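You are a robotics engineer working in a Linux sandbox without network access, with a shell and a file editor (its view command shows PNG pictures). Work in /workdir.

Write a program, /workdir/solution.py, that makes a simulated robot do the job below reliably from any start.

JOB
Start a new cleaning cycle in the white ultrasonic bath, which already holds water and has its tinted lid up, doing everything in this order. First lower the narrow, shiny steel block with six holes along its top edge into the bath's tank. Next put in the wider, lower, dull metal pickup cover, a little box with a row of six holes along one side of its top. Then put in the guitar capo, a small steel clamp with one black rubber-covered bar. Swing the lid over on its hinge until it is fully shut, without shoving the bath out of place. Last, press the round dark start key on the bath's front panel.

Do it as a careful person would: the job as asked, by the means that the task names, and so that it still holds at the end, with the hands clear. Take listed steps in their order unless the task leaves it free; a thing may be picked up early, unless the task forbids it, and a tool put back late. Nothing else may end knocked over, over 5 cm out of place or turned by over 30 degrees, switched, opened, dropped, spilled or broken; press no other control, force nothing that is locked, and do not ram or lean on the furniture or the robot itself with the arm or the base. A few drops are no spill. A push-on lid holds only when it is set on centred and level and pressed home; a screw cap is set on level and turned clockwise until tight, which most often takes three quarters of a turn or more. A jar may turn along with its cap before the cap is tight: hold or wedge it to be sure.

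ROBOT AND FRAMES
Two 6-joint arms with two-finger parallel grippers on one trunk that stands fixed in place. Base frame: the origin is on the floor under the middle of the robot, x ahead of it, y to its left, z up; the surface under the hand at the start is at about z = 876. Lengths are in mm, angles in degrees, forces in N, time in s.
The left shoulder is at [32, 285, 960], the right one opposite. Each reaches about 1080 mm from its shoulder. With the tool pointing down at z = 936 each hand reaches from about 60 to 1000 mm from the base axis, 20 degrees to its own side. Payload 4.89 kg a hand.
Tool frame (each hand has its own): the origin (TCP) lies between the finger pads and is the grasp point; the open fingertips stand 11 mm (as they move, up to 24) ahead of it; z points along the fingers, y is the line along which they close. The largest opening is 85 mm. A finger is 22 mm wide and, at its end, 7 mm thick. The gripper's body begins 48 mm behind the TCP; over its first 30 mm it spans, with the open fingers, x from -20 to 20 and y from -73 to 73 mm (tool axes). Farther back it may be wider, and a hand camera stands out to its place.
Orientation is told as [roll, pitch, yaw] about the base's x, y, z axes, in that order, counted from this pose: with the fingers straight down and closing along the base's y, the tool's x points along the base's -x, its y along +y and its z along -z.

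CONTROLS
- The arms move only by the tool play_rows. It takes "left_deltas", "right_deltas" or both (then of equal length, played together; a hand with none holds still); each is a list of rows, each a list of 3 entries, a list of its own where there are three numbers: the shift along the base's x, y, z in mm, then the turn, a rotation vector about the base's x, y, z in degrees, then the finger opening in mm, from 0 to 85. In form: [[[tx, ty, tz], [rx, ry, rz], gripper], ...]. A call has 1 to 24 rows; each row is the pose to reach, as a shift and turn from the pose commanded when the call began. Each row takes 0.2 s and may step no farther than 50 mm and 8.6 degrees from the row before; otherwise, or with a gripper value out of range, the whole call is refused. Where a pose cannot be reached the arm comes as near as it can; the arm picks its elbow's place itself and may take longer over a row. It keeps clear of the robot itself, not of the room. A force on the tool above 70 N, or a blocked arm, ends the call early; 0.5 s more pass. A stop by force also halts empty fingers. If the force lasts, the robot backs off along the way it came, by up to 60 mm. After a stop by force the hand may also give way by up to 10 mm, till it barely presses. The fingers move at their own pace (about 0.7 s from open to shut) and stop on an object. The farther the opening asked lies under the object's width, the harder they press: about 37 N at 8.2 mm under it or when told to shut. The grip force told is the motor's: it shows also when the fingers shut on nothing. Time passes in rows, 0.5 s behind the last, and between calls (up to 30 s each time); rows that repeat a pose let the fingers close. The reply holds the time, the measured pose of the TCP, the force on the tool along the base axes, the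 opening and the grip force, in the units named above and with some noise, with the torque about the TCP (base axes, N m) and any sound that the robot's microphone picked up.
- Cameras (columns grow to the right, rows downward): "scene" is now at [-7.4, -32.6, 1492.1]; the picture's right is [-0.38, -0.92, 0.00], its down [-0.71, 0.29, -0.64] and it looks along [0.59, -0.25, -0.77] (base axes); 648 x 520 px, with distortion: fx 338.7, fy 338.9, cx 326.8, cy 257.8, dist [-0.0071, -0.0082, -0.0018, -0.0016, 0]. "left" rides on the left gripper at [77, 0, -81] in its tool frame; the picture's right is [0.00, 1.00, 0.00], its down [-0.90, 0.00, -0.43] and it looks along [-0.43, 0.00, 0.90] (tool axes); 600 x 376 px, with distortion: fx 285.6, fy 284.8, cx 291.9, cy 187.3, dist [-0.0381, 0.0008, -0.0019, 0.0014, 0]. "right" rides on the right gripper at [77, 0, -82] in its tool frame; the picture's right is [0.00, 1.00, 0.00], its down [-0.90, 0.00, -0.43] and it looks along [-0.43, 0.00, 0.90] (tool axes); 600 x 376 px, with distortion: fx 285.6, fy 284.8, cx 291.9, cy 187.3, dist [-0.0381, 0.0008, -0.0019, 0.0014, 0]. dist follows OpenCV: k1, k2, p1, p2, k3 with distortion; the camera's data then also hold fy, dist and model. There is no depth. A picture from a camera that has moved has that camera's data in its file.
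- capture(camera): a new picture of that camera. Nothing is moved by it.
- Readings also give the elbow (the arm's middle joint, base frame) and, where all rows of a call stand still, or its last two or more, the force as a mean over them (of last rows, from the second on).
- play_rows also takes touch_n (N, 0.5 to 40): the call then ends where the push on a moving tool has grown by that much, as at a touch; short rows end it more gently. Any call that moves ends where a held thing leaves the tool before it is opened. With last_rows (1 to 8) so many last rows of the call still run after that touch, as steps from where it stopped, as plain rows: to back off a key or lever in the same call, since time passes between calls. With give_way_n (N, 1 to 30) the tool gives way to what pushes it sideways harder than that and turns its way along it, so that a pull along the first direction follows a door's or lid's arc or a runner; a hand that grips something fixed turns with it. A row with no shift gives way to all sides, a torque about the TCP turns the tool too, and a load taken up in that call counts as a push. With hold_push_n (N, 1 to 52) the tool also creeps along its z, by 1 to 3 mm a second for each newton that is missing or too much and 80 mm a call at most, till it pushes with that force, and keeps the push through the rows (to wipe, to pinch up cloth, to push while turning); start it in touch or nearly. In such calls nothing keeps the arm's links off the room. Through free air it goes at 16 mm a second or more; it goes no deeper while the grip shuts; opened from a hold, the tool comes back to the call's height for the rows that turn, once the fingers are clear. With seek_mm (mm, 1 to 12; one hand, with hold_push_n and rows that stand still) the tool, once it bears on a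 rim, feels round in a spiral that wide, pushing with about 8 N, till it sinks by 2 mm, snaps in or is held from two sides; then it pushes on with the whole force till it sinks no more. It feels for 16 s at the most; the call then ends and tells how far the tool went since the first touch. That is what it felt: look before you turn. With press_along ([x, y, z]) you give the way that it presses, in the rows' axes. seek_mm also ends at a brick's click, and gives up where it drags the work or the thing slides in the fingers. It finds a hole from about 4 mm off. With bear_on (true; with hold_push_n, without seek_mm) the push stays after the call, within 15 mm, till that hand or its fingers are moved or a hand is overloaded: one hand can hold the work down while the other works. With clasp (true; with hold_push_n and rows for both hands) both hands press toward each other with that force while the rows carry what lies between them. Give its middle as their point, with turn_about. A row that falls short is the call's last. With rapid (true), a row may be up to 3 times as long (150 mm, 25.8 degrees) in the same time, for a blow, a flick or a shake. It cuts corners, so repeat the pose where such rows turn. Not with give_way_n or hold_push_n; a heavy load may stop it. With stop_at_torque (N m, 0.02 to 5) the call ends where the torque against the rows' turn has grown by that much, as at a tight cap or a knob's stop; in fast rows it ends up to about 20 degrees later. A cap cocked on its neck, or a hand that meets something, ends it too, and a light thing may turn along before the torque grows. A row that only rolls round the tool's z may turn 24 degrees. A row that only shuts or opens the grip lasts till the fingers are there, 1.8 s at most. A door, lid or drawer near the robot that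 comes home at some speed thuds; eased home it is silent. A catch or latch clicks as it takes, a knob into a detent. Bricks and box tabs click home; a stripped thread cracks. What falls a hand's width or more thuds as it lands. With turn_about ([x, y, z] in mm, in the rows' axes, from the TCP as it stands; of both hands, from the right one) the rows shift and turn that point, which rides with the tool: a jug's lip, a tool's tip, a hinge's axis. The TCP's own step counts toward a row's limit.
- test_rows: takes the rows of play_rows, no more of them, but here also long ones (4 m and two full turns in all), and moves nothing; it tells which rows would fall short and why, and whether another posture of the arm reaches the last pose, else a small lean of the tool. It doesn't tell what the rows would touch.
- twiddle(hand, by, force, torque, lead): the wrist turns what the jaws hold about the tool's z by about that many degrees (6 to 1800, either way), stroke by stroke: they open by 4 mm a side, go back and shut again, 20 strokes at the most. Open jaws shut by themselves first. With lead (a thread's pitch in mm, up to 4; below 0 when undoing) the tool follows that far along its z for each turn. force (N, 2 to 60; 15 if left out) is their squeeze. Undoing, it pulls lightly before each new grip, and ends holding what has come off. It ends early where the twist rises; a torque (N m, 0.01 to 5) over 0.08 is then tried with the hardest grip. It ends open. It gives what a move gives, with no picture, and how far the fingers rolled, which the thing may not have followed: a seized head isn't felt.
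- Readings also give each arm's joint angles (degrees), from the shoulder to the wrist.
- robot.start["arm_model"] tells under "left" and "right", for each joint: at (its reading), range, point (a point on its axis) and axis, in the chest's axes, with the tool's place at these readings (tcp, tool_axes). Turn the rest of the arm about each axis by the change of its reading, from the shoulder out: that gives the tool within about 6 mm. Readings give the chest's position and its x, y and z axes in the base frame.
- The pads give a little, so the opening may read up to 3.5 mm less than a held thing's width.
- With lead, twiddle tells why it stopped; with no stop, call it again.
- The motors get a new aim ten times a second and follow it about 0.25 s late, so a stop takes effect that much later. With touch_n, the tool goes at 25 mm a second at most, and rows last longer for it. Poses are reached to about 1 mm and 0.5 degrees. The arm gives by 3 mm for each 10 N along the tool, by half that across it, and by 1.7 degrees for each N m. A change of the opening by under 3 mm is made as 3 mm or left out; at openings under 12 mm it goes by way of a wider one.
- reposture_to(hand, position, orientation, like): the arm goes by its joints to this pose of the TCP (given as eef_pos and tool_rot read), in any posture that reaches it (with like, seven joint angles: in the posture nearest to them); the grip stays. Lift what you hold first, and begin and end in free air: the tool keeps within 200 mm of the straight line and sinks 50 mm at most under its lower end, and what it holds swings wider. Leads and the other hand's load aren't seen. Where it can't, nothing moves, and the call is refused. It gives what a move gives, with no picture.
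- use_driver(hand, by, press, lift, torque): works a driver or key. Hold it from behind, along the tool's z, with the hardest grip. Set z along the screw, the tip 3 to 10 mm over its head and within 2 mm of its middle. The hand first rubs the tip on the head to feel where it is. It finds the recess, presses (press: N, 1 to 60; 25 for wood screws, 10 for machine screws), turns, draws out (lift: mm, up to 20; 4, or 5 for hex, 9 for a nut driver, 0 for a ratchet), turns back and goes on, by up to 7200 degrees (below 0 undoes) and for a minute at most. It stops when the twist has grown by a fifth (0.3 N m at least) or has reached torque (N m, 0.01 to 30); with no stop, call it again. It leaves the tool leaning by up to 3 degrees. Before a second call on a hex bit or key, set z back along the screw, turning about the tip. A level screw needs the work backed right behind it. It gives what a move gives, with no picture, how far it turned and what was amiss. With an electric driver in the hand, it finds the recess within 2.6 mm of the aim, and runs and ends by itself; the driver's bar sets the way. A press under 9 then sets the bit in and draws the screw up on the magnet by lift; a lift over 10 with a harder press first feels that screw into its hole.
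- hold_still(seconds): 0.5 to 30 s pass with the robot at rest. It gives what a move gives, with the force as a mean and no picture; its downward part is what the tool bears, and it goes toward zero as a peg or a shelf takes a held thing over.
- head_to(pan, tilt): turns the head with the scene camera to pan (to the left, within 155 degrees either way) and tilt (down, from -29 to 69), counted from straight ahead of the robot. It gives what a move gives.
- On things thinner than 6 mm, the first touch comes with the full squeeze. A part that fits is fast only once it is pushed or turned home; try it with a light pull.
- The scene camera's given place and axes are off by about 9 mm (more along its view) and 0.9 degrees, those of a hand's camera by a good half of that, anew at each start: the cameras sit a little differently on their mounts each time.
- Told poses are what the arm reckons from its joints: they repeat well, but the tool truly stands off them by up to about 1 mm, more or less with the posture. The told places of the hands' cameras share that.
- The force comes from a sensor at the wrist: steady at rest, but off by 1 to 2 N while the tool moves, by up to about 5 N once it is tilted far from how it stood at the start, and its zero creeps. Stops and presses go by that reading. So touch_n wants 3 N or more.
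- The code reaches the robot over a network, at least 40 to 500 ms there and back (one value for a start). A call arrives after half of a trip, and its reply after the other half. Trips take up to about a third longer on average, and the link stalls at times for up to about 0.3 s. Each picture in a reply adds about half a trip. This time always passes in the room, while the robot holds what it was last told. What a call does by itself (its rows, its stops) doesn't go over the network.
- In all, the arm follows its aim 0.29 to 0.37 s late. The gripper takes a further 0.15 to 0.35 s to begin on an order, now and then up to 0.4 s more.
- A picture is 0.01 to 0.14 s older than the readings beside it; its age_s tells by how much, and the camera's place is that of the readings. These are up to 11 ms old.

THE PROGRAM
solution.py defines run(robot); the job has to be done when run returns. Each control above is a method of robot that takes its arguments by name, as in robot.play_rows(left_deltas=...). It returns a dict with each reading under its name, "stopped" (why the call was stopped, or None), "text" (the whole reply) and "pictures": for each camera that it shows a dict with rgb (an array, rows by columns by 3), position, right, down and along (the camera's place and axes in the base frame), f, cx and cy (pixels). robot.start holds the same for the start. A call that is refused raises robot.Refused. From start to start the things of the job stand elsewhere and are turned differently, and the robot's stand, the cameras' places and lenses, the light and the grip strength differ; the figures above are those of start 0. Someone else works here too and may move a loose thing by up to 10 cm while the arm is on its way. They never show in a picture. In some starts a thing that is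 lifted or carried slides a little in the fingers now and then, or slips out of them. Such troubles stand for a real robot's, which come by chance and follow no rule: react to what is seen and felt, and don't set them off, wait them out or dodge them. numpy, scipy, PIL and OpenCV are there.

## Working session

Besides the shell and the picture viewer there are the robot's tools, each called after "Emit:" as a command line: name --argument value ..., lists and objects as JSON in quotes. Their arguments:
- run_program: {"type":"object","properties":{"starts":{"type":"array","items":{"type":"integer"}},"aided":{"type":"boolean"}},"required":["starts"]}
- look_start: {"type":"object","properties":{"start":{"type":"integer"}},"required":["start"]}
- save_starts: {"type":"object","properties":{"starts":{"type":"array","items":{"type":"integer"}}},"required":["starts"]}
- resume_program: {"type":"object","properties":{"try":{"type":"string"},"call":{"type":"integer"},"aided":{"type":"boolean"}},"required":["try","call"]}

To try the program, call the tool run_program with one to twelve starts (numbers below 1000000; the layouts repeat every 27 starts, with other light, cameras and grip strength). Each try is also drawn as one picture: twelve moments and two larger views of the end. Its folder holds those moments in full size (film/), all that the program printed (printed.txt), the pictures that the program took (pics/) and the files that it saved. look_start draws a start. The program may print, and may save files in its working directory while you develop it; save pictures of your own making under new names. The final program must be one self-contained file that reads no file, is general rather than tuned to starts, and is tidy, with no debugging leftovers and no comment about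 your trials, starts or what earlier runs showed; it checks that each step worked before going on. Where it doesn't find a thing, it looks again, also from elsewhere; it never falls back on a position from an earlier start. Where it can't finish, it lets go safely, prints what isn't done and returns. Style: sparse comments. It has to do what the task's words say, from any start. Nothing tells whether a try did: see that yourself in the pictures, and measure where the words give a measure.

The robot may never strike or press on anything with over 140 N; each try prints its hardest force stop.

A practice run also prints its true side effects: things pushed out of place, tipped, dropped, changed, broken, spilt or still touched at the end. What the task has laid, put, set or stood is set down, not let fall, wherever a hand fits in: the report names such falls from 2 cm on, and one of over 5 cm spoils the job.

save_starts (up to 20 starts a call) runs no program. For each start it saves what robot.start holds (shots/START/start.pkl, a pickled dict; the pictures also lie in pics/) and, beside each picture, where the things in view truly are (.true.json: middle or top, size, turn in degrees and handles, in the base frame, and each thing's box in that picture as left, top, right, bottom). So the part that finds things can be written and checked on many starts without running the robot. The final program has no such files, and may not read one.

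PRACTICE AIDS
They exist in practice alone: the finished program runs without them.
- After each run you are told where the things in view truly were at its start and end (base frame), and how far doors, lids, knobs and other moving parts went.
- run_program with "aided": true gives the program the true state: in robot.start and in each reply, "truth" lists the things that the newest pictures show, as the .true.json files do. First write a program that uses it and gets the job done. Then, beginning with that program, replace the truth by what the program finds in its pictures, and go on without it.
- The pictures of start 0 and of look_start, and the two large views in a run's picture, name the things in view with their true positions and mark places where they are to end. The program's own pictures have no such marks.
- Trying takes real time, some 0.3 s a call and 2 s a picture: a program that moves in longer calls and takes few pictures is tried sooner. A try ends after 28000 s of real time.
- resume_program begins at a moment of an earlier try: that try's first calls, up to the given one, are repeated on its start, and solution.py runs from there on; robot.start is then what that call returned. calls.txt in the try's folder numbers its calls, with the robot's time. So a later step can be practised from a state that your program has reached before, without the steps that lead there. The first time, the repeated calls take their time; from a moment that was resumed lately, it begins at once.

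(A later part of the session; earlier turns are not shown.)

```bash
cd /workdir; cat src/b_vision.py; cat dev/st.py; cat dev/sub.py
```

```text
# Pictures

def blur(image, sigma):
    return cv2.GaussianBlur(image, (0, 0), sigma)


def band(image, fine, coarse):
    return blur(image, fine) - blur(image, coarse)


def sample(image, uv):
    flat = np.asarray(uv, np.float32).reshape(-1, uv.shape[-2], 2)
    return cv2.remap(image, flat, None, cv2.INTER_LINEAR).reshape(uv.shape[:-1] + image.shape[2:])


def shrunk(mask, size):
    return cv2.erode(mask.astype(np.uint8), np.ones((size, size)), borderValue=0)


def peak_offset(before, peak, after):
    return (after - before) / (4 * peak - 2 * before - 2 * after + 1e-9)


def climb(score, start, steps):
    options = dict(initial_simplex=np.vstack([start, start + np.diag(steps)]), xatol=0.05, fatol=1e-3, maxfev=400)
    best = minimize(lambda values: -score(values), start, method="Nelder-Mead", options=options)
    return best.x, -best.fun


class View:
    """A hand camera's picture; mount is the camera's correction (shift, turn) in its own axes."""

    def __init__(self, picture, mount, opening, holding=False):
        self.rgb = picture["rgb"].astype(np.float32)
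        self.log, self.blue = np.log(self.rgb.mean(2) + 12), np.log(self.rgb[..., 2] + 12)
        self.tones = blur(self.rgb, 0.6) / np.percentile(self.rgb, 90, axis=(0, 1)).astype(np.float32)
        self.K = np.array([[picture["f"], 0, picture["cx"]], [0, picture["fy"], picture["cy"]], [0, 0, 1]])
        self.dist = np.array(picture["dist"], float)
        u, _, vt = np.linalg.svd(np.array([picture[key] for key in ("right", "down", "along")], float).T)
        self.told = np.array(picture["position"], float), u @ vt
        self.correct(mount)
        rows, columns = np.indices(self.log.shape)
        side = np.abs(columns - picture["cx"])
        fingers = (rows > 218) & (side > 1.1 * opening - 22) & (side < 1.3 * opening + 55 + 1.5 * (rows - 218))
        load = holding & (rows > 150) & (side < 1.6 * opening + 15)
        self.clear = (~fingers & ~load).astype(np.float32)

    def correct(self, mount):
        position, axes = self.told
        self.position, self.axes = position + axes @ mount[:3], axes @ turn(mount[3:])

    def project(self, points):
        local = (points - self.position) @ self.axes
        depth = np.maximum(local[..., 2], 1e-3)
        x, y = local[..., 0] / depth, local[..., 1] / depth
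        r2 = np.minimum(x * x + y * y, 4)
        k1, k2, p1, p2, k3 = self.dist
        radial = 1 + r2 * (k1 + r2 * (k2 + r2 * k3))
        u = x * radial + 2 * p1 * x * y + p2 * (r2 + 2 * x * x)
        v = y * radial + p1 * (r2 + 2 * y * y) + 2 * p2 * x * y
        return np.stack([u, v], -1) * self.K.diagonal()[:2] + self.K[:2, 2]

    def bearings(self, uv):
        flat = cv2.undistortPoints(np.asarray(uv, float).reshape(-1, 1, 2), self.K, self.dist)[:, 0]
        return np.c_[flat, np.ones(len(flat))]

    def on_level(self, uv, z):
        rays = self.bearings(uv) @ self.axes.T
        return self.position + rays * ((z - self.position[2]) / np.minimum(rays[:, 2], -1e-3))[:, None]

    def shows(self, uv):
        return sample(self.clear, uv) > 0.99


def match_on_bench(a, b, grid, reach):
    maps = []
    for view in (a, b):
        uv = view.project(grid)
        valid = view.shows(uv) & (np.linalg.norm(grid - view.position, axis=2) < 480)
        maps.append((band(sample(view.log, uv), 1.2, 6), valid))
    (first, first_valid), (second, second_valid) = maps
    inner = shrunk(first_valid & second_valid, 41 + 2 * reach)
    corners = cv2.goodFeaturesToTrack(first, 120, 1e-4, 14, mask=inner, blockSize=15)
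    pairs, wide = [], 18 + reach
    for u, v in [] if corners is None else corners[:, 0].astype(int):
        score = cv2.matchTemplate(second[v - wide:v + wide + 1, u - wide:u + wide + 1],
                                  first[v - 18:v + 19, u - 18:u + 19], cv2.TM_CCOEFF_NORMED)
        row, column = np.unravel_index(score.argmax(), score.shape)
        if score.max() < 0.6 or min(row, column) == 0 or max(row, column) == 2 * reach:
            continue
        local = score[row - 1:row + 2, column - 1:column + 2].astype(float)
        slope = np.array([local[1, 2] - local[1, 0], local[2, 1] - local[0, 1]]) / 2
        mixed = (local[2, 2] + local[0, 0] - local[0, 2] - local[2, 0]) / 4
        bend = -np.array([[np.diff(local[1], 2)[0], mixed], [mixed, np.diff(local[:, 1], 2)[0]]])
        if np.linalg.eigvalsh(bend)[0] > 0.012:
            shift = np.array([column, row]) - reach + np.linalg.solve(bend, slope)
            pairs.append([a.project(grid[v, u]), b.project(grid[v, u] + [*shift, 0])])
    pairs = np.array(pairs)
    return (a, b, a.bearings(pairs[:, 0]), b.bearings(pairs[:, 1])) if len(pairs) else None


def calibrate(views, centre):
    """The camera's mounting error and the bench's height, from marks on the bench seen in several pictures."""
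    def misses(values):
        for view in views:
            view.correct(values[:6])
        errors = [(values - start) / [12, 12, 12, 1.5, 1.5, 1.5, 12]]
        for a, b, first, second in matches:
            rays = [first @ a.axes.T, second @ b.axes.T]
            rays = [ray[:, :2] / ray[:, 2:] for ray in rays]
            hits = [view.position[:2] + ray * (values[6] - view.position[2]) for view, ray in zip((a, b), rays)]
            gap, parallax = hits[0] - hits[1], rays[0] - rays[1]
            parallax /= np.linalg.norm(parallax, axis=1)[:, None]
            errors += [gap[:, 0] * parallax[:, 1] - gap[:, 1] * parallax[:, 0], 0.7 * (gap * parallax).sum(1)]
        return np.concatenate(errors)

    values = start = np.r_[np.zeros(6), centre[2]]
    for reach, scales in ((24, (4, 1.5, 0.6)), (5, (0.35,))):
        grid = level_grid([*centre[:2], values[6]], 330, 1.0)
        matches = [match for a, b in itertools.combinations(views, 2) if (match := match_on_bench(a, b, grid, reach))]
        if sum(len(match[2]) for match in matches) < 40:
            return None
        for scale in scales:
            values = least_squares(misses, values, loss="cauchy", f_scale=scale, x_scale=[5, 5, 5, 1, 1, 1, 5]).x
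        errors = misses(values)
    return (values[:6], values[6]) if np.median(np.abs(errors)) < 0.6 else None


def surface_points(views, bench):
    """Points on whatever stands on the bench, by sweeping level planes through pictures from nearby places."""
    def mean(image):
        return cv2.blur(image, (7, 7))

    def spread(image):
        return np.sqrt(np.maximum(mean(image ** 2), 0))

    details = [band(view.log, 0.7, 3) for view in views]
    pixels = np.stack(np.indices(details[0].shape)[::-1], -1)[::4, ::4] + 1.5
    points, step = [], 4e-5
    for view, detail in zip(views, details):
        rays = (view.bearings(pixels) @ view.axes.T).reshape(*pixels.shape[:2], 3)
        rays /= -np.minimum(rays[..., 2:], -0.1)
        nearness = np.arange(1 / 1300, 1 / max(130, view.position[2] - bench - 200), step)
        own_spread, scores = spread(detail), []
        for level in nearness:
            score = view.clear
            for other, other_detail in zip(views, details):
                if other is not view:
                    uv = cv2.resize(other.project(view.position + rays / level).astype(np.float32), detail.shape[::-1])
                    warped = sample(other_detail, uv)
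                    agreement = mean(detail * warped) / (own_spread * spread(warped) + 2e-5)
                    score = np.minimum(score, agreement * sample(other.clear, uv))
            scores.append(score[2::4, 2::4].copy())
        scores = np.array(scores)
        best = scores[1:-1].argmax(0) + 1
        before, peak, after = (np.take_along_axis(scores, best[None] + i, 0)[0] for i in (-1, 0, 1))
        rival = np.where(np.abs(np.arange(len(scores))[:, None, None] - best) > 4, scores, 0).max(0)
        sure = (peak > np.max([rival + 0.15, before, after], axis=0)) & (peak > 0.7) & (np.minimum(before, after) > 0.3)
        level = nearness[best] + step * peak_offset(before, peak, after)
        points.append(view.position + rays[sure] / level[sure, None])
    points = np.vstack(points)
    squat = points * [1, 1, 0.6]
    return points[cKDTree(squat).query_ball_point(squat, 7, return_length=True) >= 7]


def edge(a, b, lighter, count=14):
    """Points along an edge, each with the edge's direction and the way to its lighter side."""
    a, b = np.array(a, float), np.array(b, float)
    along = (b - a) / np.linalg.norm(b - a)
    return np.array([[point, along, lighter] for point in np.linspace(a, b, count)])


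def contrast(view, edges, origin, axes, reach=1.2):
    """The step in each colour across the edges, and which of their points the picture shows."""
    points, along, lighter = np.moveaxis(edges @ axes.T, 1, 0)
    uv, ahead, aside = view.project(np.stack([points, points + along, points + lighter]) + origin)
    normal = (ahead - uv) @ [[0, 1], [-1, 0]]
    normal *= (reach * np.sign((normal * (aside - uv)).sum(1)) / (np.linalg.norm(normal, axis=1) + 1e-9))[:, None]
    shown = view.shows(uv + normal) & view.shows(uv - normal)
    return (sample(view.tones, uv + normal) - sample(view.tones, uv - normal)) * shown[:, None], shown


# The block and the cover

def dark_spots(view, origin, axes, half):
    step, sigma = 0.7, 1.8
    grid = level_grid(np.zeros(3), half, step) @ axes.T + origin
    uv = view.project(grid)
    smooth = blur(sample(view.log, uv), sigma)
    xx, yy, xy = (cv2.Sobel(smooth, -1, *order) / 4 for order in ((2, 0), (0, 2), (1, 1)))
    pit = ((xx + yy) / 2 - np.hypot((xx - yy) / 2, xy)) * sigma ** 2 * shrunk(view.shows(uv), 7)
    rows, columns = np.nonzero((pit == cv2.dilate(pit, np.ones((7, 7)))) & (pit > 0.03))
    shift = [peak_offset(pit[rows - j, columns - i], pit[rows, columns], pit[rows + j, columns + i])
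             for i, j in ((1, 0), (0, 1))]
    return grid[rows, columns] + step * np.transpose(shift) @ axes[:, :2].T, pit[rows, columns]


def hole_rows(view, origin, axes, half):
    """Rows of just six evenly spaced holes, as they appear on a plane near them."""
    spots, shade = dark_spots(view, origin, axes, half)
    if len(spots) < 6:
        return []
    tree, rows = cKDTree(spots), []
    pairs = tree.query_pairs(6.4 * HOLE_PITCH, output_type="ndarray")
    pairs = pairs[np.linalg.norm(spots[pairs[:, 0]] - spots[pairs[:, 1]], axis=1) > 4 * HOLE_PITCH]
    first, last = spots[pairs[:, :1]], spots[pairs[:, 1:]]
    gaps, index = tree.query(first + (last - first) * (np.arange(-1, 7) / 5)[:, None])
    even = gaps[:, 1:7].max(1) < 0.8
    for gap, row in zip(gaps[even], index[even]):
        level = np.median(shade[row[1:7]])
        longer = any(gap[end] < 1.5 and shade[row[end]] > 0.5 * level for end in (0, 7))
        if level > 0.085 and shade[row[1:7]].min() > 0.35 * level and not longer:
            rows.append(spots[row[1:7]])
    return rows


@functools.cache
def rectangle(length, width):
    x, y = length / 2, width / 2
    return np.vstack([edge((3 - x, s * y, 0), (x - 3, s * y, 0), (0, s, 0)) for s in (1, -1)]
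                     + [edge((s * x, 3 - y, 0), (s * x, y - 3, 0), (s, 0, 0)) for s in (1, -1)])


def outline_match(views, top, yaw, size):
    steps = np.array([contrast(view, rectangle(*size[:2]), top, about_z(yaw))[0] for view in views])
    sides = np.linalg.norm(steps.reshape(len(views), 4, -1, 3).mean(2), axis=2)
    return float(np.tanh(sides / 0.25).mean())


def find_boxes(views, near, half):
    """The block and the cover where their holes face up; the holes' pitch gives their height."""
    rows, count = [], np.arange(6) - 2.5
    for view in views:
        for holes in hole_rows(view, near + 27 * UP, np.eye(3), half):
            pitch = count @ holes / (count @ count)
            rows.append((view.position + (holes.mean(0) - view.position) * HOLE_PITCH / np.linalg.norm(pitch), heading(pitch)))
    parts = []
    while rows:
        same = [np.linalg.norm(row[0] - rows[0][0]) < 12 for row in rows]
        middle = np.mean([row[0] for row in itertools.compress(rows, same)], axis=0)
        yaw = rows[0][1] + np.mean([wrap(row[1] - rows[0][1], 180) for row in itertools.compress(rows, same)])
        rows = [row for row, used in zip(rows, same) if not used]
        options = []
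        for name, facing, offset in ((BLOCK, yaw, 0), (COVER, yaw, COVER_HOLES_Y), (COVER, yaw + 180, COVER_HOLES_Y)):
            top = middle - about_z(facing) @ [0, offset, 0]
            part = Part(name, top - SIZES[name][2] * UP, wrap(facing), SIZES[name])
            options.append((outline_match(views, top, facing, part.size) - min(0.2, abs(part.foot[2] - near[2]) / 60), part))
        match, part = max(options, key=lambda option: option[0])
        if match > 0.25 and part.foot[2] > near[2] - 11:
            parts.append(part)
    return parts


# The capo

def drawn(strokes, points):
    cover = np.zeros(points.shape[:-1])
    for line, width in strokes:
        for a, b in itertools.pairwise(np.array(line, float)):
            share = np.clip((points[..., :2] - a) @ (b - a) / np.sum((b - a) ** 2), 0, 1)
            gap = np.linalg.norm(points[..., :2] - a - share[..., None] * (b - a), axis=-1)
            cover = np.maximum(cover, np.clip(width / 2 - gap + 0.5, 0, 1))
    return cover.astype(np.float32)


def likeness(a, b):
    a, b = a - a.mean(), b - b.mean()
    return float(a @ b / np.sqrt((a @ a) * (b @ b) + 1e-12))


def capo_guesses(view, centre, half):
    step = 1.25
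    grid, window = level_grid(centre, half + 40, step), level_grid(np.zeros(3), 40, step)
    uv, room = view.project(grid), len(window) // 2
    ridges = np.tanh(band(sample(view.blue, uv), 0.8, 2.2) / 0.15) * shrunk(view.shows(uv), 7)
    energy = np.sqrt(cv2.blur(ridges ** 2, window.shape[:2]) + 0.01)[room:-room, room:-room]
    guesses = []
    for yaw, flipped in itertools.product(range(0, 360, 6), (False, True)):
        shape = band(drawn(CAPO_STEEL, window @ lying(yaw, flipped)), 0.9, 2.2)
        score = cv2.matchTemplate(ridges, shape / np.linalg.norm(shape), cv2.TM_CCORR) / energy
        row, column = np.unravel_index(score.argmax(), score.shape)
        guesses.append((score.max(), grid[row + room, column + room], yaw, flipped))
    return [guess[1:] for guess in sorted(guesses, key=lambda guess: -guess[0])[:5]]


@functools.cache
def capo_pattern():
    window = level_grid(np.zeros(3), 42, 1.0)
    steel, rubber = drawn(CAPO_STEEL, window), drawn(CAPO_RUBBER, window)
    return window, band(steel, 0.9, 2.8), (blur(steel, 2.5) > 0.04) & (blur(rubber, 1) < 0.2)


def capo_match(views, centre, axes):
    """How well the capo's steel lines, which are bright in blue on any ground, show at this pose."""
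    window, shape, near = capo_pattern()
    total = 0.0
    for view in views:
        uv = view.project(window @ axes.T + centre)
        used = near & view.shows(uv)
        if used.sum() > 0.5 * near.sum():
            seen = np.tanh(band(sample(view.blue, uv), 0.6, 2.8) / 0.25)
            total += likeness(seen[used], shape[used]) * np.sqrt(used.sum() / near.sum())
    return total / len(views)


def find_capo(views, near, half):
    best, found = 0.58, []
    for centre, yaw, flipped in capo_guesses(views[0], near + CAPO_LINES_Z * UP, half):
        values, match = climb(lambda v: capo_match(views, v[:3], lying(v[3], flipped)), np.r_[centre, yaw], [1.5, 1.5, 3, 3])
        if match > best:
            best, found = match, [Part(CAPO, values[:3] - CAPO_LINES_Z * UP, wrap(values[3]), SIZES[CAPO], flipped)]
    return found


def find_part(name, views, near, half):
    parts = [part for part in (find_capo if name == CAPO else find_boxes)(views, near, half) if part.name == name]
    return min(parts, key=lambda part: np.linalg.norm(part.foot - near), default=None)


# Parts that have fallen over

def greyness(views, grid, unseen):
    """Near one on metal or rubber, near zero on the ground about it."""
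    total = count = 0
    for view in views:
        uv = view.project(grid)
        red, _, blue = np.moveaxis(np.log(sample(view.rgb, uv) + 6), 2, 0)
        shown = view.shows(uv)
        if shown.any():
            tint, shine = (level - np.median(level[shown]) for level in (blue - red, red))
            total, count = total + shown * np.clip(np.maximum(2.5 * tint, 1.5 * shine - 0.5), 0, 1), count + shown
    return np.where(count, total / np.maximum(count, 1), np.full(grid.shape[:2], unseen)).astype(np.float32)


def find_toppled(name, views, earlier, near):
    """A grey patch of the part's outline that shows no holes and was not there in earlier pictures."""
    options = []
    for size in TOPPLED_SIZES[name]:
        grid, (x, y, z) = level_grid(near, 220, 2.0), np.array(size) / 2
        grey = greyness(views, grid + z * UP, 0.5)
        new, scores = grey - greyness(earlier, grid + z * UP, 0.0), []
        for yaw in range(0, 180, 4):
            u, v, _ = np.moveaxis(level_grid(np.zeros(3), 50, 2.0) @ about_z(yaw), 2, 0)
            along, across = np.abs(u) < x, np.abs(v) < y
            zones = [zone for s in (1, -1) for zone in ((np.abs(s * u - x - 6) < 4) & across, (np.abs(s * v - y - 6) < 4) & along)]
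            sides = [cv2.filter2D(grey, -1, zone / zone.sum()) for zone in zones]
            inside = cv2.filter2D(new, -1, (along & across) / (along & across).sum())
            scores.append(inside - (np.max(sides, axis=0) + np.mean(sides, axis=0)) / 2)
        best, yaws = np.max(scores, axis=0), 4.0 * np.argmax(scores, axis=0)
        for index in zip(*np.nonzero((best == cv2.dilate(best, np.ones((31, 31)))) & (best > 0.5))):
            if not find_boxes(views, grid[index], 45):
                options.append((best[index], Part(name, grid[index], yaws[index], size, toppled=True)))
    return max(options, key=lambda option: option[0], default=(0, None))[1]


# The bath

@functools.cache
def bath_edges(lid_up):
    edges = [edge((-67.5, -85, 4), (-67.5, 85, 4), UP), edge((-67.5, 7, 33.5), (-67.5, 52, 33.5), UP, 8),
             edge((-67.5, 55.2, 18), (-67.5, 55.2, 32), (0, 1, 0), 6), edge((-67.5, 4.7, 18), (-67.5, 4.7, 32), (0, -1, 0), 6)]
    edges += [edge((-65, s * 95, 8), (-65, s * 95, 98), (0, -s, 0), 10) for s in (1, -1)]
    for angle in range(0, 360, 30):
        _, out, along = turn([angle, 0, 0]).T
        edges.append([[KEY + [1, 0, 0] + 8.8 * out, along, out]])
    if lid_up:
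        edges += [edge((-54.5, -70, 102), (-54.5, 70, 102), (-1, 0, 0)), edge((52.3, -70, 102), (52.3, 70, 102), (1, 0, 0))]
        for s in (1, -1):
            edges += [edge((-50, s * 83, 102), (45, s * 83, 102), (0, s, 0)),
                      edge((-60, s * 94.5, 102), (60, s * 94.5, 102), (0, -s, 0)),
                      edge((67.5, s * 30, 102), (67.5, s * 85, 102), (-1, 0, 0), 7)]
    return np.vstack(edges)


def fit_bath(view, guess, lid_up, spread):
    """The bath near a guess, and how well its edges show."""
    def score(values, reach):
        steps, shown = contrast(view, edges, np.r_[values[:2], guess.foot[2]], about_z(values[2]), reach)
        return np.tanh(steps[:, 2] / 0.4).sum() / max(shown.sum(), 0.5 * len(edges))

    edges, pivot = bath_edges(lid_up), guess.point(DISPLAY)
    starts = [np.r_[(pivot - about_z(guess.yaw + yaw) @ (DISPLAY + [x, y, 0]))[:2], guess.yaw + yaw]
              for x, y, yaw in itertools.product(*(np.arange(-s, s + 1, 4) for s in spread))]
    values = max(starts, key=lambda start: score(start, 3))
    for reach in (2.5, 1.2):
        values, match = climb(lambda v: score(v, reach), values, [2, 2, 1.5])
    return match, Bath(np.r_[values[:2], guess.foot[2]], values[2])


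def find_bath(view, bench, lid_up, last=None):
    """The best fit among the last known place and those where cyan digits glow."""
    red, green, blue = np.moveaxis(view.rgb, 2, 0)
    glow = blur(np.clip(np.minimum(green, blue) - red - 10, 0, None) * (view.rgb.max(2) > 150), 4) * view.clear
    rows, columns = np.nonzero((glow == cv2.dilate(glow, np.ones((41, 41)))) & (glow > 2))
    fits = [fit_bath(view, last, lid_up, (8, 8, 4))] if last else []
    for i in np.argsort(-glow[rows, columns])[:3]:
        patches, _ = ndimage.label(glow > 0.3 * glow[rows[i], columns[i]])
        middle = ndimage.center_of_mass(patches == patches[rows[i], columns[i]])[::-1]
        guess = Bath(view.on_level([middle], bench + DISPLAY[2])[0] - DISPLAY, 0.0)
        fits.append(fit_bath(view, guess, lid_up, (8, 12, 40)))
    return max(fits, key=lambda fit: fit[0], default=(0.0, None))


def panel_match(view, reference, bath):
    """How much the bath's front panel still looks as in an earlier picture."""
    y, z = np.meshgrid(np.arange(-110.0, 111), np.arange(-10.0, 55))
    grid = bath.point(np.stack([0 * y - BATH_HALF[0], y, z], -1))
    maps = []
    for each in (view, reference):
        uv = each.project(grid)
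        maps.append((band(sample(each.log, uv), 1.5, 5), shrunk(each.shows(uv), 9) > 0))
    (now, now_shown), (then, then_shown) = maps
    used = now_shown & then_shown
    return max(likeness(np.roll(now, shift, (0, 1))[used], then[used]) for shift in itertools.product((-2, 0, 2), repeat=2))


def tank_colours(view, bath):
    """The far half of the tank, which the front wall does not hide."""
    grid = level_grid([0, 0, TANK_FLOOR + 13], 70, 1.0)[:, 82:116]
    return np.log(sample(blur(view.rgb, 0.8), view.project(bath.point(grid))) + 12)


def changed_share(before, after):
    change = after - before
    return float((np.abs(change - np.median(change, axis=(0, 1))).max(2) > 0.2).mean())


def lid_angle(view, bath, angles):
    rim = np.vstack([edge((-135, -85, 1), (-135, 85, 1), (-1, 0, 0), 28)]
                    + [edge((-130, s * 94, 1), (-30, s * 94, 1), (0, s, 0)) for s in (1, -1)])
    scores = [np.tanh(contrast(view, rim, bath.point(HINGE), about_z(bath.yaw) @ turn([0, angle, 0]), 1.5)[0][:, 0] / 0.2).mean()
              for angle in angles]
    return max(scores), angles[np.argmax(scores)]
import sys,re,glob,os
for run in sorted(sum([glob.glob('/workdir/runs/'+a) for a in sys.argv[1:]],[])):
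    T=open(run+'/trace.txt').read().split('\n'); o=[os.path.basename(run)]
    g=lambda k:[l.split(k)[1].strip() for l in T if l.startswith('    '+k)]
    o+=['lane',*[x.split()[1] for x in g('lane')],'lean',*sorted(set(g('least_lean'))),'panel',*g('panel_match'),'tank',*g('changed_share')]
    for nm in ('tremolo block','pickup cover','capo'):
        t=[l.split(nm)[1] for l in T if l.startswith('      TRUE '+nm)]
        b=[l for l in T if l.startswith('      TRUE ultrasonic')]
        if t and b:
            import numpy as np
            f=lambda s:[float(x) for x in re.findall(r'-?[\d.]+',s)]
            p,q=f(t[-1]),f(b[-1]); a=np.radians(q[3]+90); d=np.subtract(p[:2],q[:2])
            o.append(f"{nm[:4]}({d@[np.cos(a),np.sin(a)]:.0f},{d@[-np.sin(a),np.cos(a)]:.0f},{p[2]-925:.0f} t{p[4]:.0f})")
    o+=['lid',*g('lid_angle')]
    print(' '.join(o))
    for l in T:
        if 'TROUBLE' in l: print('     ',l[:140])
def sub(path, old, new):
    path='/workdir/src/'+{'A':'a_head.py','B':'b_vision.py','C':'c_hand.py','D':'d_job.py','Z':'z_dev.py'}[path]
    s=open(path).read(); assert s.count(old)==1, (path, s.count(old), old); open(path,'w').write(s.replace(old,new))
```

Emit:
run_program --starts '[130,132,134,109,110,137]' --aided true

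```text
start 130: the program ran to its end; ended at 475 s after 308 calls; force stops 0; side effects: none; picture: runs/018_start130/film.png
truly, at the start (base frame, mm): tremolo block middle [235.0, 366.0, 894.0], turned 111.0 degrees; ultrasonic bath middle [910.0, 390.0, 929.0], turned -90.0 degrees; pickup cover middle [293.0, 178.0, 885.0], turned -179.0 degrees; capo middle [401.0, -499.0, 885.0], turned -34.0 degrees; bath lid middle [962.0, 390.0, 1052.0], turned to 75.0 degrees (shut 0.0, open 100.0); start key middle [842.0, 340.0, 902.0], slid to -0.0 (shut 0.0, open 2.0); guitar neck middle [580.0, 93.0, 891.0], turned 90.0 degrees
truly, at the end (base frame, mm): tremolo block middle [914.0, 439.0, 943.0], turned 0.0 degrees; ultrasonic bath middle [910.0, 390.0, 929.0], turned -90.0 degrees; bath lid middle [962.0, 390.0, 1052.0], turned to 74.5 degrees (shut 0.0, open 100.0); start key middle [842.0, 340.0, 902.0], slid to -0.0 (shut 0.0, open 2.0); press lever middle [734.0, 668.0, 1142.0], turned to -0.0 degrees (shut 0.0, open 110.0); oiling tin middle [540.0, 500.0, 882.0], turned -90.0 degrees; guitar body middle [373.0, -764.0, 907.0], turned -90.0 degrees; press ram middle [670.0, 700.0, 1012.0], slid to 0.0 (shut 0.0, open 24.0); black wire middle [457.0, -817.0, 929.0]; brown wire middle [452.0, -835.0, 933.0]; earbud middle [600.0, -605.0, 886.0], turned -90.0 degrees; truss rod wrench middle [613.0, -496.0, 885.0], turned 177.0 degrees; fourth tuning key middle [527.0, 370.0, 886.0], turned to 0.0 degrees (shut 0.0, open 360.0); vape pen middle [661.0, -520.0, 931.0], turned -85.0 degrees; guitar pick middle [604.0, -627.0, 880.0], turned -90.0 degrees
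truly, parts that move: bath lid turns from 0 (shut) to 100 (open) degrees: 75 at the start, 74.5 to 75 on the way, 74.5 at the end; start key slides from 0 (shut) to 2 (open) mm: -0 at the start, -0 to -0 on the way, -0 at the end; capo jaw turns from 10 (shut) to -8 (open) degrees: -0 at the start, -0.1 to -0 on the way, -0.1 at the end; sixth tuning key turns from 0 (shut) to 360 (open) degrees: -0 at the start, -0 to -0 on the way, 0 at the end; fifth tuning key turns from 0 (shut) to 360 (open) degrees: -0 at the start, -0 to -0 on the way, 0 at the end; first tuning key turns from 0 (shut) to 360 (open) degrees: 0 at the start, 0 to 0 on the way, -0 at the end; fourth tuning key turns from 0 (shut) to 360 (open) degrees: -0 at the start, -0 to -0 on the way, 0 at the end; second tuning key turns from 0 (shut) to 360 (open) degrees: 0 at the start, 0 to 0 on the way, -0 at the end
Trouble: the steel block slipped out of the fingers.
Trouble: the steel block slipped out of the fingers.
Trouble: the pickup cover slipped out of the fingers.
Trouble: the pickup cover slipped out of the fingers.
Trouble: the capo slipped out of the fingers.
Trouble: the capo slipped out of the fingers.
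Done.

start 132: the program ran to its end; ended at 440 s after 214 calls; force stops 0; side effects: none; picture: runs/018_start132/film.png
truly, at the start (base frame, mm): tremolo block middle [359.0, -204.0, 894.0], turned -85.0 degrees; ultrasonic bath middle [910.0, 40.0, 929.0], turned -90.0 degrees; pickup cover middle [262.0, 16.0, 885.0], turned 156.0 degrees; capo middle [624.0, -893.0, 885.0], turned -90.0 degrees; bath lid middle [962.0, 40.0, 1052.0], turned to 75.0 degrees (shut 0.0, open 100.0); start key middle [842.0, -10.0, 902.0], slid to -0.0 (shut 0.0, open 2.0); press lever middle [734.0, 318.0, 1142.0], turned to -0.0 degrees (shut 0.0, open 110.0); oiling tin middle [540.0, 150.0, 882.0], turned -90.0 degrees; fourth tuning key middle [527.0, 20.0, 886.0], turned to -0.0 degrees (shut 0.0, open 360.0); press ram middle [670.0, 350.0, 1012.0], slid to 0.0 (shut 0.0, open 24.0); fifth tuning key middle [527.0, -16.0, 886.0], turned to -0.0 degrees (shut 0.0, open 360.0); sixth tuning key middle [527.0, -52.0, 886.0], turned to -0.0 degrees (shut 0.0, open 360.0); fret middle [680.0, 200.0, 900.0], slid to 0.0 (shut 0.0, open 2.0); third tuning key middle [633.0, 20.0, 886.0], turned to 0.0 degrees (shut 0.0, open 360.0); fretting test block middle [680.0, 200.0, 888.0], turned -90.0 degrees; second tuning key middle [633.0, -16.0, 886.0], turned to 0.0 degrees (shut 0.0, open 360.0)
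truly, at the end (base frame, mm): tremolo block middle [913.0, 91.0, 943.0], turned 1.0 degrees; ultrasonic bath middle [910.0, 40.0, 929.0], turned -90.0 degrees; bath lid middle [962.0, 40.0, 1052.0], turned to 74.5 degrees (shut 0.0, open 100.0); start key middle [842.0, -10.0, 902.0], slid to -0.0 (shut 0.0, open 2.0); felt rubbing block middle [520.0, -660.0, 891.0], turned -10.0 degrees; press ram middle [670.0, 350.0, 1012.0], slid to 0.0 (shut 0.0, open 24.0)
truly, parts that move: bath lid turns from 0 (shut) to 100 (open) degrees: 75 at the start, 74.5 to 75 on the way, 74.5 at the end; start key slides from 0 (shut) to 2 (open) mm: -0 at the start, -0 to -0 on the way, -0 at the end; press lever turns from 0 (shut) to 110 (open) degrees: -0 at the start, -0 to -0 on the way, -0 at the end; fourth tuning key turns from 0 (shut) to 360 (open) degrees: -0 at the start, -0 to -0 on the way, -0 at the end; press ram slides from 0 (shut) to 24 (open) mm: 0 at the start, 0 to 0 on the way, 0 at the end; fifth tuning key turns from 0 (shut) to 360 (open) degrees: -0 at the start, -0 to -0 on the way, -0 at the end; sixth tuning key turns from 0 (shut) to 360 (open) degrees: -0 at the start, -0 to -0 on the way, -0 at the end; fret slides from 0 (shut) to 2 (open) mm: 0 at the start, 0 to 0 on the way, 0 at the end
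Trouble: the steel block slipped out of the fingers.
Trouble: the pickup cover slipped out of the fingers.
Done.

start 134: the program ran to its end; ended at 419 s after 259 calls; force stops 0; side effects: none; picture: runs/018_start134/film.png
truly, at the start (base frame, mm): tremolo block middle [314.0, -103.0, 894.0], turned 103.0 degrees; ultrasonic bath middle [910.0, 140.0, 929.0], turned -90.0 degrees; pickup cover middle [446.0, 243.0, 885.0], turned 135.0 degrees; capo middle [517.0, -684.0, 885.0], turned 4.0 degrees; bath lid middle [962.0, 140.0, 1052.0], turned to 75.0 degrees (shut 0.0, open 100.0); start key middle [842.0, 90.0, 902.0], slid to -0.0 (shut 0.0, open 2.0); fourth tuning key middle [527.0, 120.0, 886.0], turned to -0.0 degrees (shut 0.0, open 360.0); fifth tuning key middle [527.0, 84.0, 886.0], turned to -0.0 degrees (shut 0.0, open 360.0); guitar neck middle [580.0, -157.0, 891.0], turned 90.0 degrees; sixth tuning key middle [527.0, 48.0, 886.0], turned to -0.0 degrees (shut 0.0, open 360.0); oiling tin middle [540.0, 250.0, 882.0], turned -90.0 degrees
truly, at the end (base frame, mm): ultrasonic bath middle [910.0, 140.0, 929.0], turned -90.0 degrees; pickup cover middle [446.0, 243.0, 885.0], turned 135.0 degrees; capo middle [517.0, -684.0, 885.0], turned 4.0 degrees; bath lid middle [962.0, 140.0, 1052.0], turned to 74.8 degrees (shut 0.0, open 100.0); bench brush middle [722.0, -919.0, 929.0], turned -84.0 degrees; sanding block middle [682.0, -943.0, 906.0], turned -83.0 degrees; nut file middle [648.0, -925.0, 882.0], turned -80.0 degrees; nut file middle [646.0, -927.0, 881.0], turned -82.0 degrees; nut file middle [644.0, -928.0, 880.0], turned -83.0 degrees; black wire middle [458.0, -1067.0, 929.0]; guitar pick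 middle [604.0, -877.0, 880.0], turned -90.0 degrees; earbud middle [600.0, -855.0, 886.0], turned -90.0 degrees; brown wire middle [453.0, -1085.0, 933.0]; vape pen middle [662.0, -770.0, 931.0], turned -85.0 degrees; long screw middle [664.0, -1052.0, 884.0], turned 179.0 degrees; long screw middle [671.0, -1062.0, 884.0], turned -178.0 degrees
truly, parts that move: bath lid turns from 0 (shut) to 100 (open) degrees: 75 at the start, 74.8 to 75 on the way, 74.8 at the end; start key slides from 0 (shut) to 2 (open) mm: -0 at the start, -0 to -0 on the way, -0 at the end; fourth tuning key turns from 0 (shut) to 360 (open) degrees: -0 at the start, -0 to -0 on the way, -0 at the end; fifth tuning key turns from 0 (shut) to 360 (open) degrees: -0 at the start, -0 to -0 on the way, -0 at the end; sixth tuning key turns from 0 (shut) to 360 (open) degrees: -0 at the start, -0 to -0 on the way, -0 at the end; capo jaw turns from 10 (shut) to -8 (open) degrees: -0 at the start, -0 to -0 on the way, -0 at the end; second tuning key turns from 0 (shut) to 360 (open) degrees: 0 at the start, 0 to 0 on the way, 0 at the end; third tuning key turns from 0 (shut) to 360 (open) degrees: 0 at the start, 0 to 0 on the way, 0 at the end
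Trouble: the steel block slipped out of the fingers.
Trouble: the steel block slipped out of the fingers.
Trouble: the fingers met something beside the steel block.
Trouble: the fingers met something beside the steel block.
Trouble: the fingers met something beside the steel block.
Trouble: the steel block does not show in the tank.
lost steel block

start 109: the program ran to its end; ended at 390 s after 248 calls; force stops 0; side effects: none; picture: runs/018_start109/film.png
truly, at the start (base frame, mm): tremolo block middle [451.0, 295.0, 894.0], turned 23.0 degrees; ultrasonic bath middle [910.0, 190.0, 929.0], turned -90.0 degrees; pickup cover middle [417.0, 80.0, 885.0], turned 39.0 degrees; capo middle [596.0, -909.0, 885.0], turned -77.0 degrees; bath lid middle [962.0, 190.0, 1052.0], turned to 75.0 degrees (shut 0.0, open 100.0); start key middle [842.0, 140.0, 902.0], slid to -0.0 (shut 0.0, open 2.0); guitar neck middle [580.0, -107.0, 891.0], turned 90.0 degrees; fourth tuning key middle [527.0, 170.0, 886.0], turned to -0.0 degrees (shut 0.0, open 360.0); fifth tuning key middle [527.0, 134.0, 886.0], turned to -0.0 degrees (shut 0.0, open 360.0); sixth tuning key middle [527.0, 98.0, 886.0], turned to -0.0 degrees (shut 0.0, open 360.0); solder spool middle [703.0, -178.0, 890.0], turned -130.0 degrees; jack soldering jig middle [700.0, -70.0, 891.0], turned -80.0 degrees
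truly, at the end (base frame, mm): tremolo block middle [916.0, 239.0, 943.0], turned 0.0 degrees; ultrasonic bath middle [910.0, 190.0, 929.0], turned -90.0 degrees; bath lid middle [962.0, 190.0, 1052.0], turned to 74.6 degrees (shut 0.0, open 100.0); start key middle [842.0, 140.0, 902.0], slid to -0.0 (shut 0.0, open 2.0); felt rubbing block middle [520.0, -510.0, 891.0], turned -10.0 degrees; press ram middle [670.0, 500.0, 1012.0], slid to 0.0 (shut 0.0, open 24.0); press lever middle [734.0, 468.0, 1142.0], turned to -0.0 degrees (shut 0.0, open 110.0)
truly, parts that move: bath lid turns from 0 (shut) to 100 (open) degrees: 75 at the start, 74.6 to 75 on the way, 74.6 at the end; start key slides from 0 (shut) to 2 (open) mm: -0 at the start, -0 to -0 on the way, -0 at the end; fourth tuning key turns from 0 (shut) to 360 (open) degrees: -0 at the start, -0 to -0 on the way, -0 at the end; fifth tuning key turns from 0 (shut) to 360 (open) degrees: -0 at the start, -0 to -0 on the way, -0 at the end; sixth tuning key turns from 0 (shut) to 360 (open) degrees: -0 at the start, -0 to -0 on the way, -0 at the end; first tuning key turns from 0 (shut) to 360 (open) degrees: 0 at the start, 0 to 0 on the way, 0 at the end; second tuning key turns from 0 (shut) to 360 (open) degrees: 0 at the start, 0 to 0 on the way, 0 at the end; third tuning key turns from 0 (shut) to 360 (open) degrees: 0 at the start, 0 to 0 on the way, 0 at the end
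Trouble: the pickup cover slipped out of the fingers.
Trouble: the fingers met something beside the pickup cover.
Trouble: the capo slipped out of the fingers.
Trouble: the capo slipped out of the fingers.
Done.

start 110: the program ran to its end; ended at 520 s after 342 calls; force stops 0; side effects: none; picture: runs/018_start110/film.png
truly, at the start (base frame, mm): tremolo block middle [361.0, -90.0, 894.0], turned -90.0 degrees; ultrasonic bath middle [966.0, 65.0, 929.0], turned -102.0 degrees; pickup cover middle [373.0, 253.0, 885.0], turned 94.0 degrees; capo middle [567.0, -721.0, 885.0], turned 173.0 degrees; bath lid middle [1016.0, 54.0, 1052.0], turned to 74.0 degrees (shut 0.0, open 100.0); start key middle [889.0, 31.0, 902.0], slid to -0.0 (shut 0.0, open 2.0); press lever middle [734.0, 368.0, 1142.0], turned to -0.0 degrees (shut 0.0, open 110.0); fourth tuning key middle [527.0, 70.0, 886.0], turned to -0.0 degrees (shut 0.0, open 360.0); oiling tin middle [540.0, 200.0, 882.0], turned -90.0 degrees; fifth tuning key middle [527.0, 34.0, 886.0], turned to -0.0 degrees (shut 0.0, open 360.0); sixth tuning key middle [527.0, -2.0, 886.0], turned to -0.0 degrees (shut 0.0, open 360.0); press ram middle [670.0, 400.0, 1012.0], slid to 0.0 (shut 0.0, open 24.0); third tuning key middle [633.0, 70.0, 886.0], turned to 0.0 degrees (shut 0.0, open 360.0); second tuning key middle [633.0, 34.0, 886.0], turned to 0.0 degrees (shut 0.0, open 360.0); fret middle [680.0, 250.0, 900.0], slid to 0.0 (shut 0.0, open 2.0); first tuning key middle [633.0, -2.0, 886.0], turned to 0.0 degrees (shut 0.0, open 360.0)
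truly, at the end (base frame, mm): tremolo block middle [983.0, 116.0, 943.0], turned -13.0 degrees; ultrasonic bath middle [966.0, 65.0, 929.0], turned -102.0 degrees; bath lid middle [1015.0, 54.0, 1051.0], turned to 73.7 degrees (shut 0.0, open 100.0); start key middle [889.0, 31.0, 902.0], slid to -0.0 (shut 0.0, open 2.0); felt rubbing block middle [520.0, -610.0, 891.0], turned -10.0 degrees; press ram middle [670.0, 400.0, 1012.0], slid to 0.0 (shut 0.0, open 24.0); press lever middle [734.0, 368.0, 1142.0], turned to -0.0 degrees (shut 0.0, open 110.0)
truly, parts that move: bath lid turns from 0 (shut) to 100 (open) degrees: 74 at the start, 73.7 to 74 on the way, 73.7 at the end; start key slides from 0 (shut) to 2 (open) mm: -0 at the start, -0 to -0 on the way, -0 at the end; press lever turns from 0 (shut) to 110 (open) degrees: -0 at the start, -0 to -0 on the way, -0 at the end; fourth tuning key turns from 0 (shut) to 360 (open) degrees: -0 at the start, -0 to -0 on the way, -0 at the end; fifth tuning key turns from 0 (shut) to 360 (open) degrees: -0 at the start, -0 to -0 on the way, -0 at the end; sixth tuning key turns from 0 (shut) to 360 (open) degrees: -0 at the start, -0 to -0 on the way, -0 at the end; press ram slides from 0 (shut) to 24 (open) mm: 0 at the start, 0 to 0 on the way, 0 at the end; third tuning key turns from 0 (shut) to 360 (open) degrees: 0 at the start, 0 to 0 on the way, 0 at the end
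Trouble: the steel block slipped out of the fingers.
Trouble: the fingers met something beside the capo.
Trouble: the capo slipped out of the fingers.
Trouble: the fingers met something beside the capo.
Trouble: the capo slipped out of the fingers.
Done.

start 137: the program ran to its end; ended at 470 s after 289 calls; force stops 0; side effects: none; picture: runs/018_start137/film.png
truly, at the start (base frame, mm): tremolo block middle [361.0, -90.0, 894.0], turned -90.0 degrees; ultrasonic bath middle [966.0, 65.0, 929.0], turned -102.0 degrees; pickup cover middle [373.0, 253.0, 885.0], turned 94.0 degrees; capo middle [567.0, -721.0, 885.0], turned 173.0 degrees; bath lid middle [1016.0, 54.0, 1052.0], turned to 74.0 degrees (shut 0.0, open 100.0); start key middle [889.0, 31.0, 902.0], slid to -0.0 (shut 0.0, open 2.0); fourth tuning key middle [527.0, 70.0, 886.0], turned to -0.0 degrees (shut 0.0, open 360.0); fifth tuning key middle [527.0, 34.0, 886.0], turned to -0.0 degrees (shut 0.0, open 360.0); sixth tuning key middle [527.0, -2.0, 886.0], turned to -0.0 degrees (shut 0.0, open 360.0); oiling tin middle [540.0, 200.0, 882.0], turned -90.0 degrees
truly, at the end (base frame, mm): ultrasonic bath middle [966.0, 65.0, 929.0], turned -102.0 degrees; capo middle [973.0, 70.0, 947.0], turned 174.0 degrees; bath lid middle [1016.0, 54.0, 1052.0], turned to 73.8 degrees (shut 0.0, open 100.0); start key middle [889.0, 31.0, 902.0], slid to -0.0 (shut 0.0, open 2.0); felt rubbing block middle [520.0, -610.0, 891.0], turned -10.0 degrees; press ram middle [670.0, 400.0, 1012.0], slid to 0.0 (shut 0.0, open 24.0); press lever middle [734.0, 368.0, 1142.0], turned to -0.0 degrees (shut 0.0, open 110.0)
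truly, parts that move: bath lid turns from 0 (shut) to 100 (open) degrees: 74 at the start, 73.8 to 74 on the way, 73.8 at the end; start key slides from 0 (shut) to 2 (open) mm: -0 at the start, -0 to -0 on the way, -0 at the end; fourth tuning key turns from 0 (shut) to 360 (open) degrees: -0 at the start, -0 to -0 on the way, -0 at the end; fifth tuning key turns from 0 (shut) to 360 (open) degrees: -0 at the start, -0 to -0 on the way, -0 at the end; sixth tuning key turns from 0 (shut) to 360 (open) degrees: -0 at the start, -0 to -0 on the way, -0 at the end; capo jaw turns from 10 (shut) to -8 (open) degrees: -0 at the start, -0.1 to -0 on the way, -0 at the end; third tuning key turns from 0 (shut) to 360 (open) degrees: 0 at the start, 0 to 0 on the way, 0 at the end; second tuning key turns from 0 (shut) to 360 (open) degrees: 0 at the start, 0 to 0 on the way, 0 at the end
Trouble: the steel block slipped out of the fingers.
Trouble: the grip on the steel block missed.
Trouble: the steel block slipped out of the fingers.
Trouble: the capo slipped out of the fingers.
Trouble: the capo slipped out of the fingers.
Done.
```

```bash
cd /workdir; python dev/st.py '018*' | grep -v TROUBLE; grep -nE "FORCED|TROUBLE|toppled|plan|TRUE trem|changed" runs/018_start134/trace.txt | cut -c1-200 | uniq | head -90
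```

```text
018_start109 lane 49.28 lean 23 panel 0.94 0.85 0.87 tank 0.14 0.12 0.1 trem(6,49,18 t0) pick(1,-47,9 t0) capo(4,1,5 t0) lid
018_start110 lane 3.27 lean 27 panel 0.8 0.95 0.93 tank 0.11 0.1 0.15 trem(6,53,18 t0) pick(2,-48,9 t0) capo(5,11,5 t0) lid
018_start130 lane 51.88 lean 23 panel 0.92 0.82 0.85 0.89 tank 0.12 0.12 0.1 trem(4,49,18 t0) pick(1,-46,9 t0) capo(4,2,5 t0) lid
018_start132 lane 50.86 lean 23 panel 0.91 0.84 0.78 tank 0.11 0.11 0.11 trem(3,51,18 t0) pick(-2,-48,9 t0) capo(4,10,5 t0) lid
018_start134 lane 47.98 lean 23 panel 0.95 tank 0.01 0.01 trem(-2,43,7 t90) pick(-464,103,-40 t0) capo(-393,-824,-40 t0) lid
018_start137 lane -24.18 lean 27 panel 0.92 0.83 0.86 tank 0.04 0.09 0.26 trem(5,23,7 t90) pick(4,-19,9 t0) capo(6,6,22 t8) lid
2:      TRUE tremolo block [314.0, -103.0, 894.0] 103.0 0
45:    plan (((0 0) 0 14 25 18.0 6.0) True 23)
52:      TRUE tremolo block [315.0, -103.0, 894.0] 103.0 0
54:      TRUE tremolo block [315.0, -102.0, 954.0] 103.0 0
55:FORCED DROP steel block 6 [-478.   19.  112.]
57:      TRUE tremolo block [446.0, 115.0, 883.0] 150.0 90
58:!!! TROUBLE the steel block slipped out of the fingers
68:    find_toppled (steel block [449.2  114.   874.63] 148.0 (70 36 14) False True)
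76:    find_toppled (steel block [447.2  114.   874.63] 148.0 (70 36 14) False True)
79:    plan (((0 0) 0 36 3 18.0 6.0) False 23)
84:#69 106.8 pick<fetch l [450.1, 112.2, 898.5] [-0.2, -23.1, 148.3] F [1.3, 1.2, -0.5] w 54.0 0.3 stopped in row 11 (left hand): the force on the tool changed by as much as was asked; the commanded p
87:      TRUE tremolo block [446.0, 114.0, 883.0] 148.0 90
89:      TRUE tremolo block [446.0, 114.0, 942.0] 148.0 90
90:FORCED DROP steel block 20 [-353.   49.   89.]
92:      TRUE tremolo block [535.0, 205.0, 889.0] 0.0 112
93:!!! TROUBLE the steel block slipped out of the fingers
103:    find_toppled (steel block [538.   204.7  874.63] 0.0 (70 36 14) False True)
106:    plan (((0 0) 0 36 3 18.0 6.0) False 23)
109:#87 140.8 pick<fetch l [534.2, 205.3, 910.3] [0.0, -23.2, 0.0] F [0.1, -0.5, 1.5] w 54.0 0.1 stopped in row 10 (left hand): the force on the tool changed by as much as was asked; the commanded pos
110:!!! TROUBLE the fingers met something beside the steel block
120:    find_toppled (steel block [538.   204.7  874.63] 0.0 (70 36 14) False True)
123:    plan (((0 0) 0 36 3 18.0 6.0) False 23)
126:#100 162.9 pick<fetch l [534.9, 204.7, 909.9] [0.4, -23.3, -0.5] F [0.1, -0.2, 1.6] w 54.0 0.0 stopped in row 10 (left hand): the force on the tool changed by as much as was asked; the commanded p
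127:      TRUE tremolo block [535.0, 205.0, 889.0] 0.0 111
128:!!! TROUBLE the fingers met something beside the steel block
130:      TRUE tremolo block [535.0, 205.0, 889.0] 0.0 112
139:    find_toppled (steel block [538.   204.7  874.63] 0.0 (70 36 14) False True)
142:    plan None
175:    plan (((-20 0) 0 36 3 18.0 6.0) False 0)
185:#120 197.9 pick<fetch l [518.2, 204.5, 907.7] [0.0, -0.2, -0.2] F [0.5, -0.4, 0.7] w 54.0 0.1 stopped in row 9 (left hand): the force on the tool changed by as much as was asked; the commanded pos
186:      TRUE tremolo block [535.0, 205.0, 889.0] 0.0 111
187:!!! TROUBLE the fingers met something beside the steel block
197:    find_toppled (steel block [538.   204.7  874.63] 0.0 (70 36 14) False True)
200:    plan None
233:    plan (((0 0) 90 70 3 14 6.0) False 16)
244:#141 236.2 pick<fetch l [538.3, 204.7, 889.1] [0.0, -15.8, 89.9] F [0.7, 0.2, 0.0] w 84.8 0.0 stopped in row 11 (left hand): the force on the tool changed by as much as was asked; the commanded po
247:      TRUE tremolo block [538.0, 204.0, 889.0] -2.0 111
249:      TRUE tremolo block [538.0, 204.0, 949.0] -2.0 111
251:      TRUE tremolo block [389.0, -1.0, 913.0] -47.0 110
253:      TRUE tremolo block [390.0, -1.0, 896.0] -47.0 110
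254:#148 248.4 set_down<fetch l [390.4, -0.0, 896.5] [0.0, -15.8, 44.9] F [0.5, -0.2, -1.8] w 70.4 41.6 stopped in row 8 (left hand): the force on the tool changed by as much as was asked; the command
255:      TRUE tremolo block [390.0, -1.0, 889.0] -47.0 110
257:      TRUE tremolo block [393.0, 2.0, 883.0] -46.0 90
266:    find_toppled (steel block [396.     2.   874.63] 132.0 (70 36 14) False True)
269:    plan (((0 0) 0 36 3 18.0 6.0) True 23)
273:#162 276.1 pick<fetch l [393.6, 4.8, 898.3] [-0.3, -22.8, -47.6] F [-0.5, -0.7, 0.5] w 54.5 0.0 stopped in row 11 (left hand): the force on the tool changed by as much as was asked; the commanded 
276:      TRUE tremolo block [395.0, 3.0, 883.0] -48.0 90
278:      TRUE tremolo block [394.0, 3.0, 943.0] -48.0 90
280:      TRUE tremolo block [769.0, 154.0, 1002.0] -1.0 90
284:      TRUE tremolo block [913.0, 153.0, 977.0] -1.0 90
286:      TRUE tremolo block [913.0, 153.0, 940.0] -1.0 90
287:#170 292.4 lower<load l [911.1, 153.4, 953.2] [-0.1, -22.9, -0.3] F [-0.2, -0.7, -1.0] w 36.0 42.1 stopped in row 8 (left hand): the force on the tool changed by as much as was asked; the commande
288:      TRUE tremolo block [913.0, 153.0, 932.0] -1.0 90
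290:      TRUE tremolo block [913.0, 153.0, 932.0] 0.0 90
295:#175 304.1 make_room<load l [918.5, 156.3, 955.0] [-0.2, -22.8, -0.2] F [0.1, -0.8, 0.9] w 0.0 32.6 stopped in row 11 (left hand): the force on the tool changed by as much as was asked; the comman
296:      TRUE tremolo block [908.0, 183.0, 932.0] 13.0 90
303:    changed_share 0.01
304:!!! TROUBLE the steel block does not show in the tank
313:    find_toppled None
317:    changed_share 0.01
326:    find_toppled None
330:    find_toppled None
334:    find_toppled None
338:    find_toppled None
343:    find_toppled None
347:    find_toppled None
351:    find_toppled None
356:    find_toppled None
360:    find_toppled None
376:    find_toppled None
380:    find_toppled None
384:    find_toppled None
388:    find_toppled None
393:    find_toppled None
398:    find_toppled None
399:!!! TROUBLE the steel block is not to be seen
```

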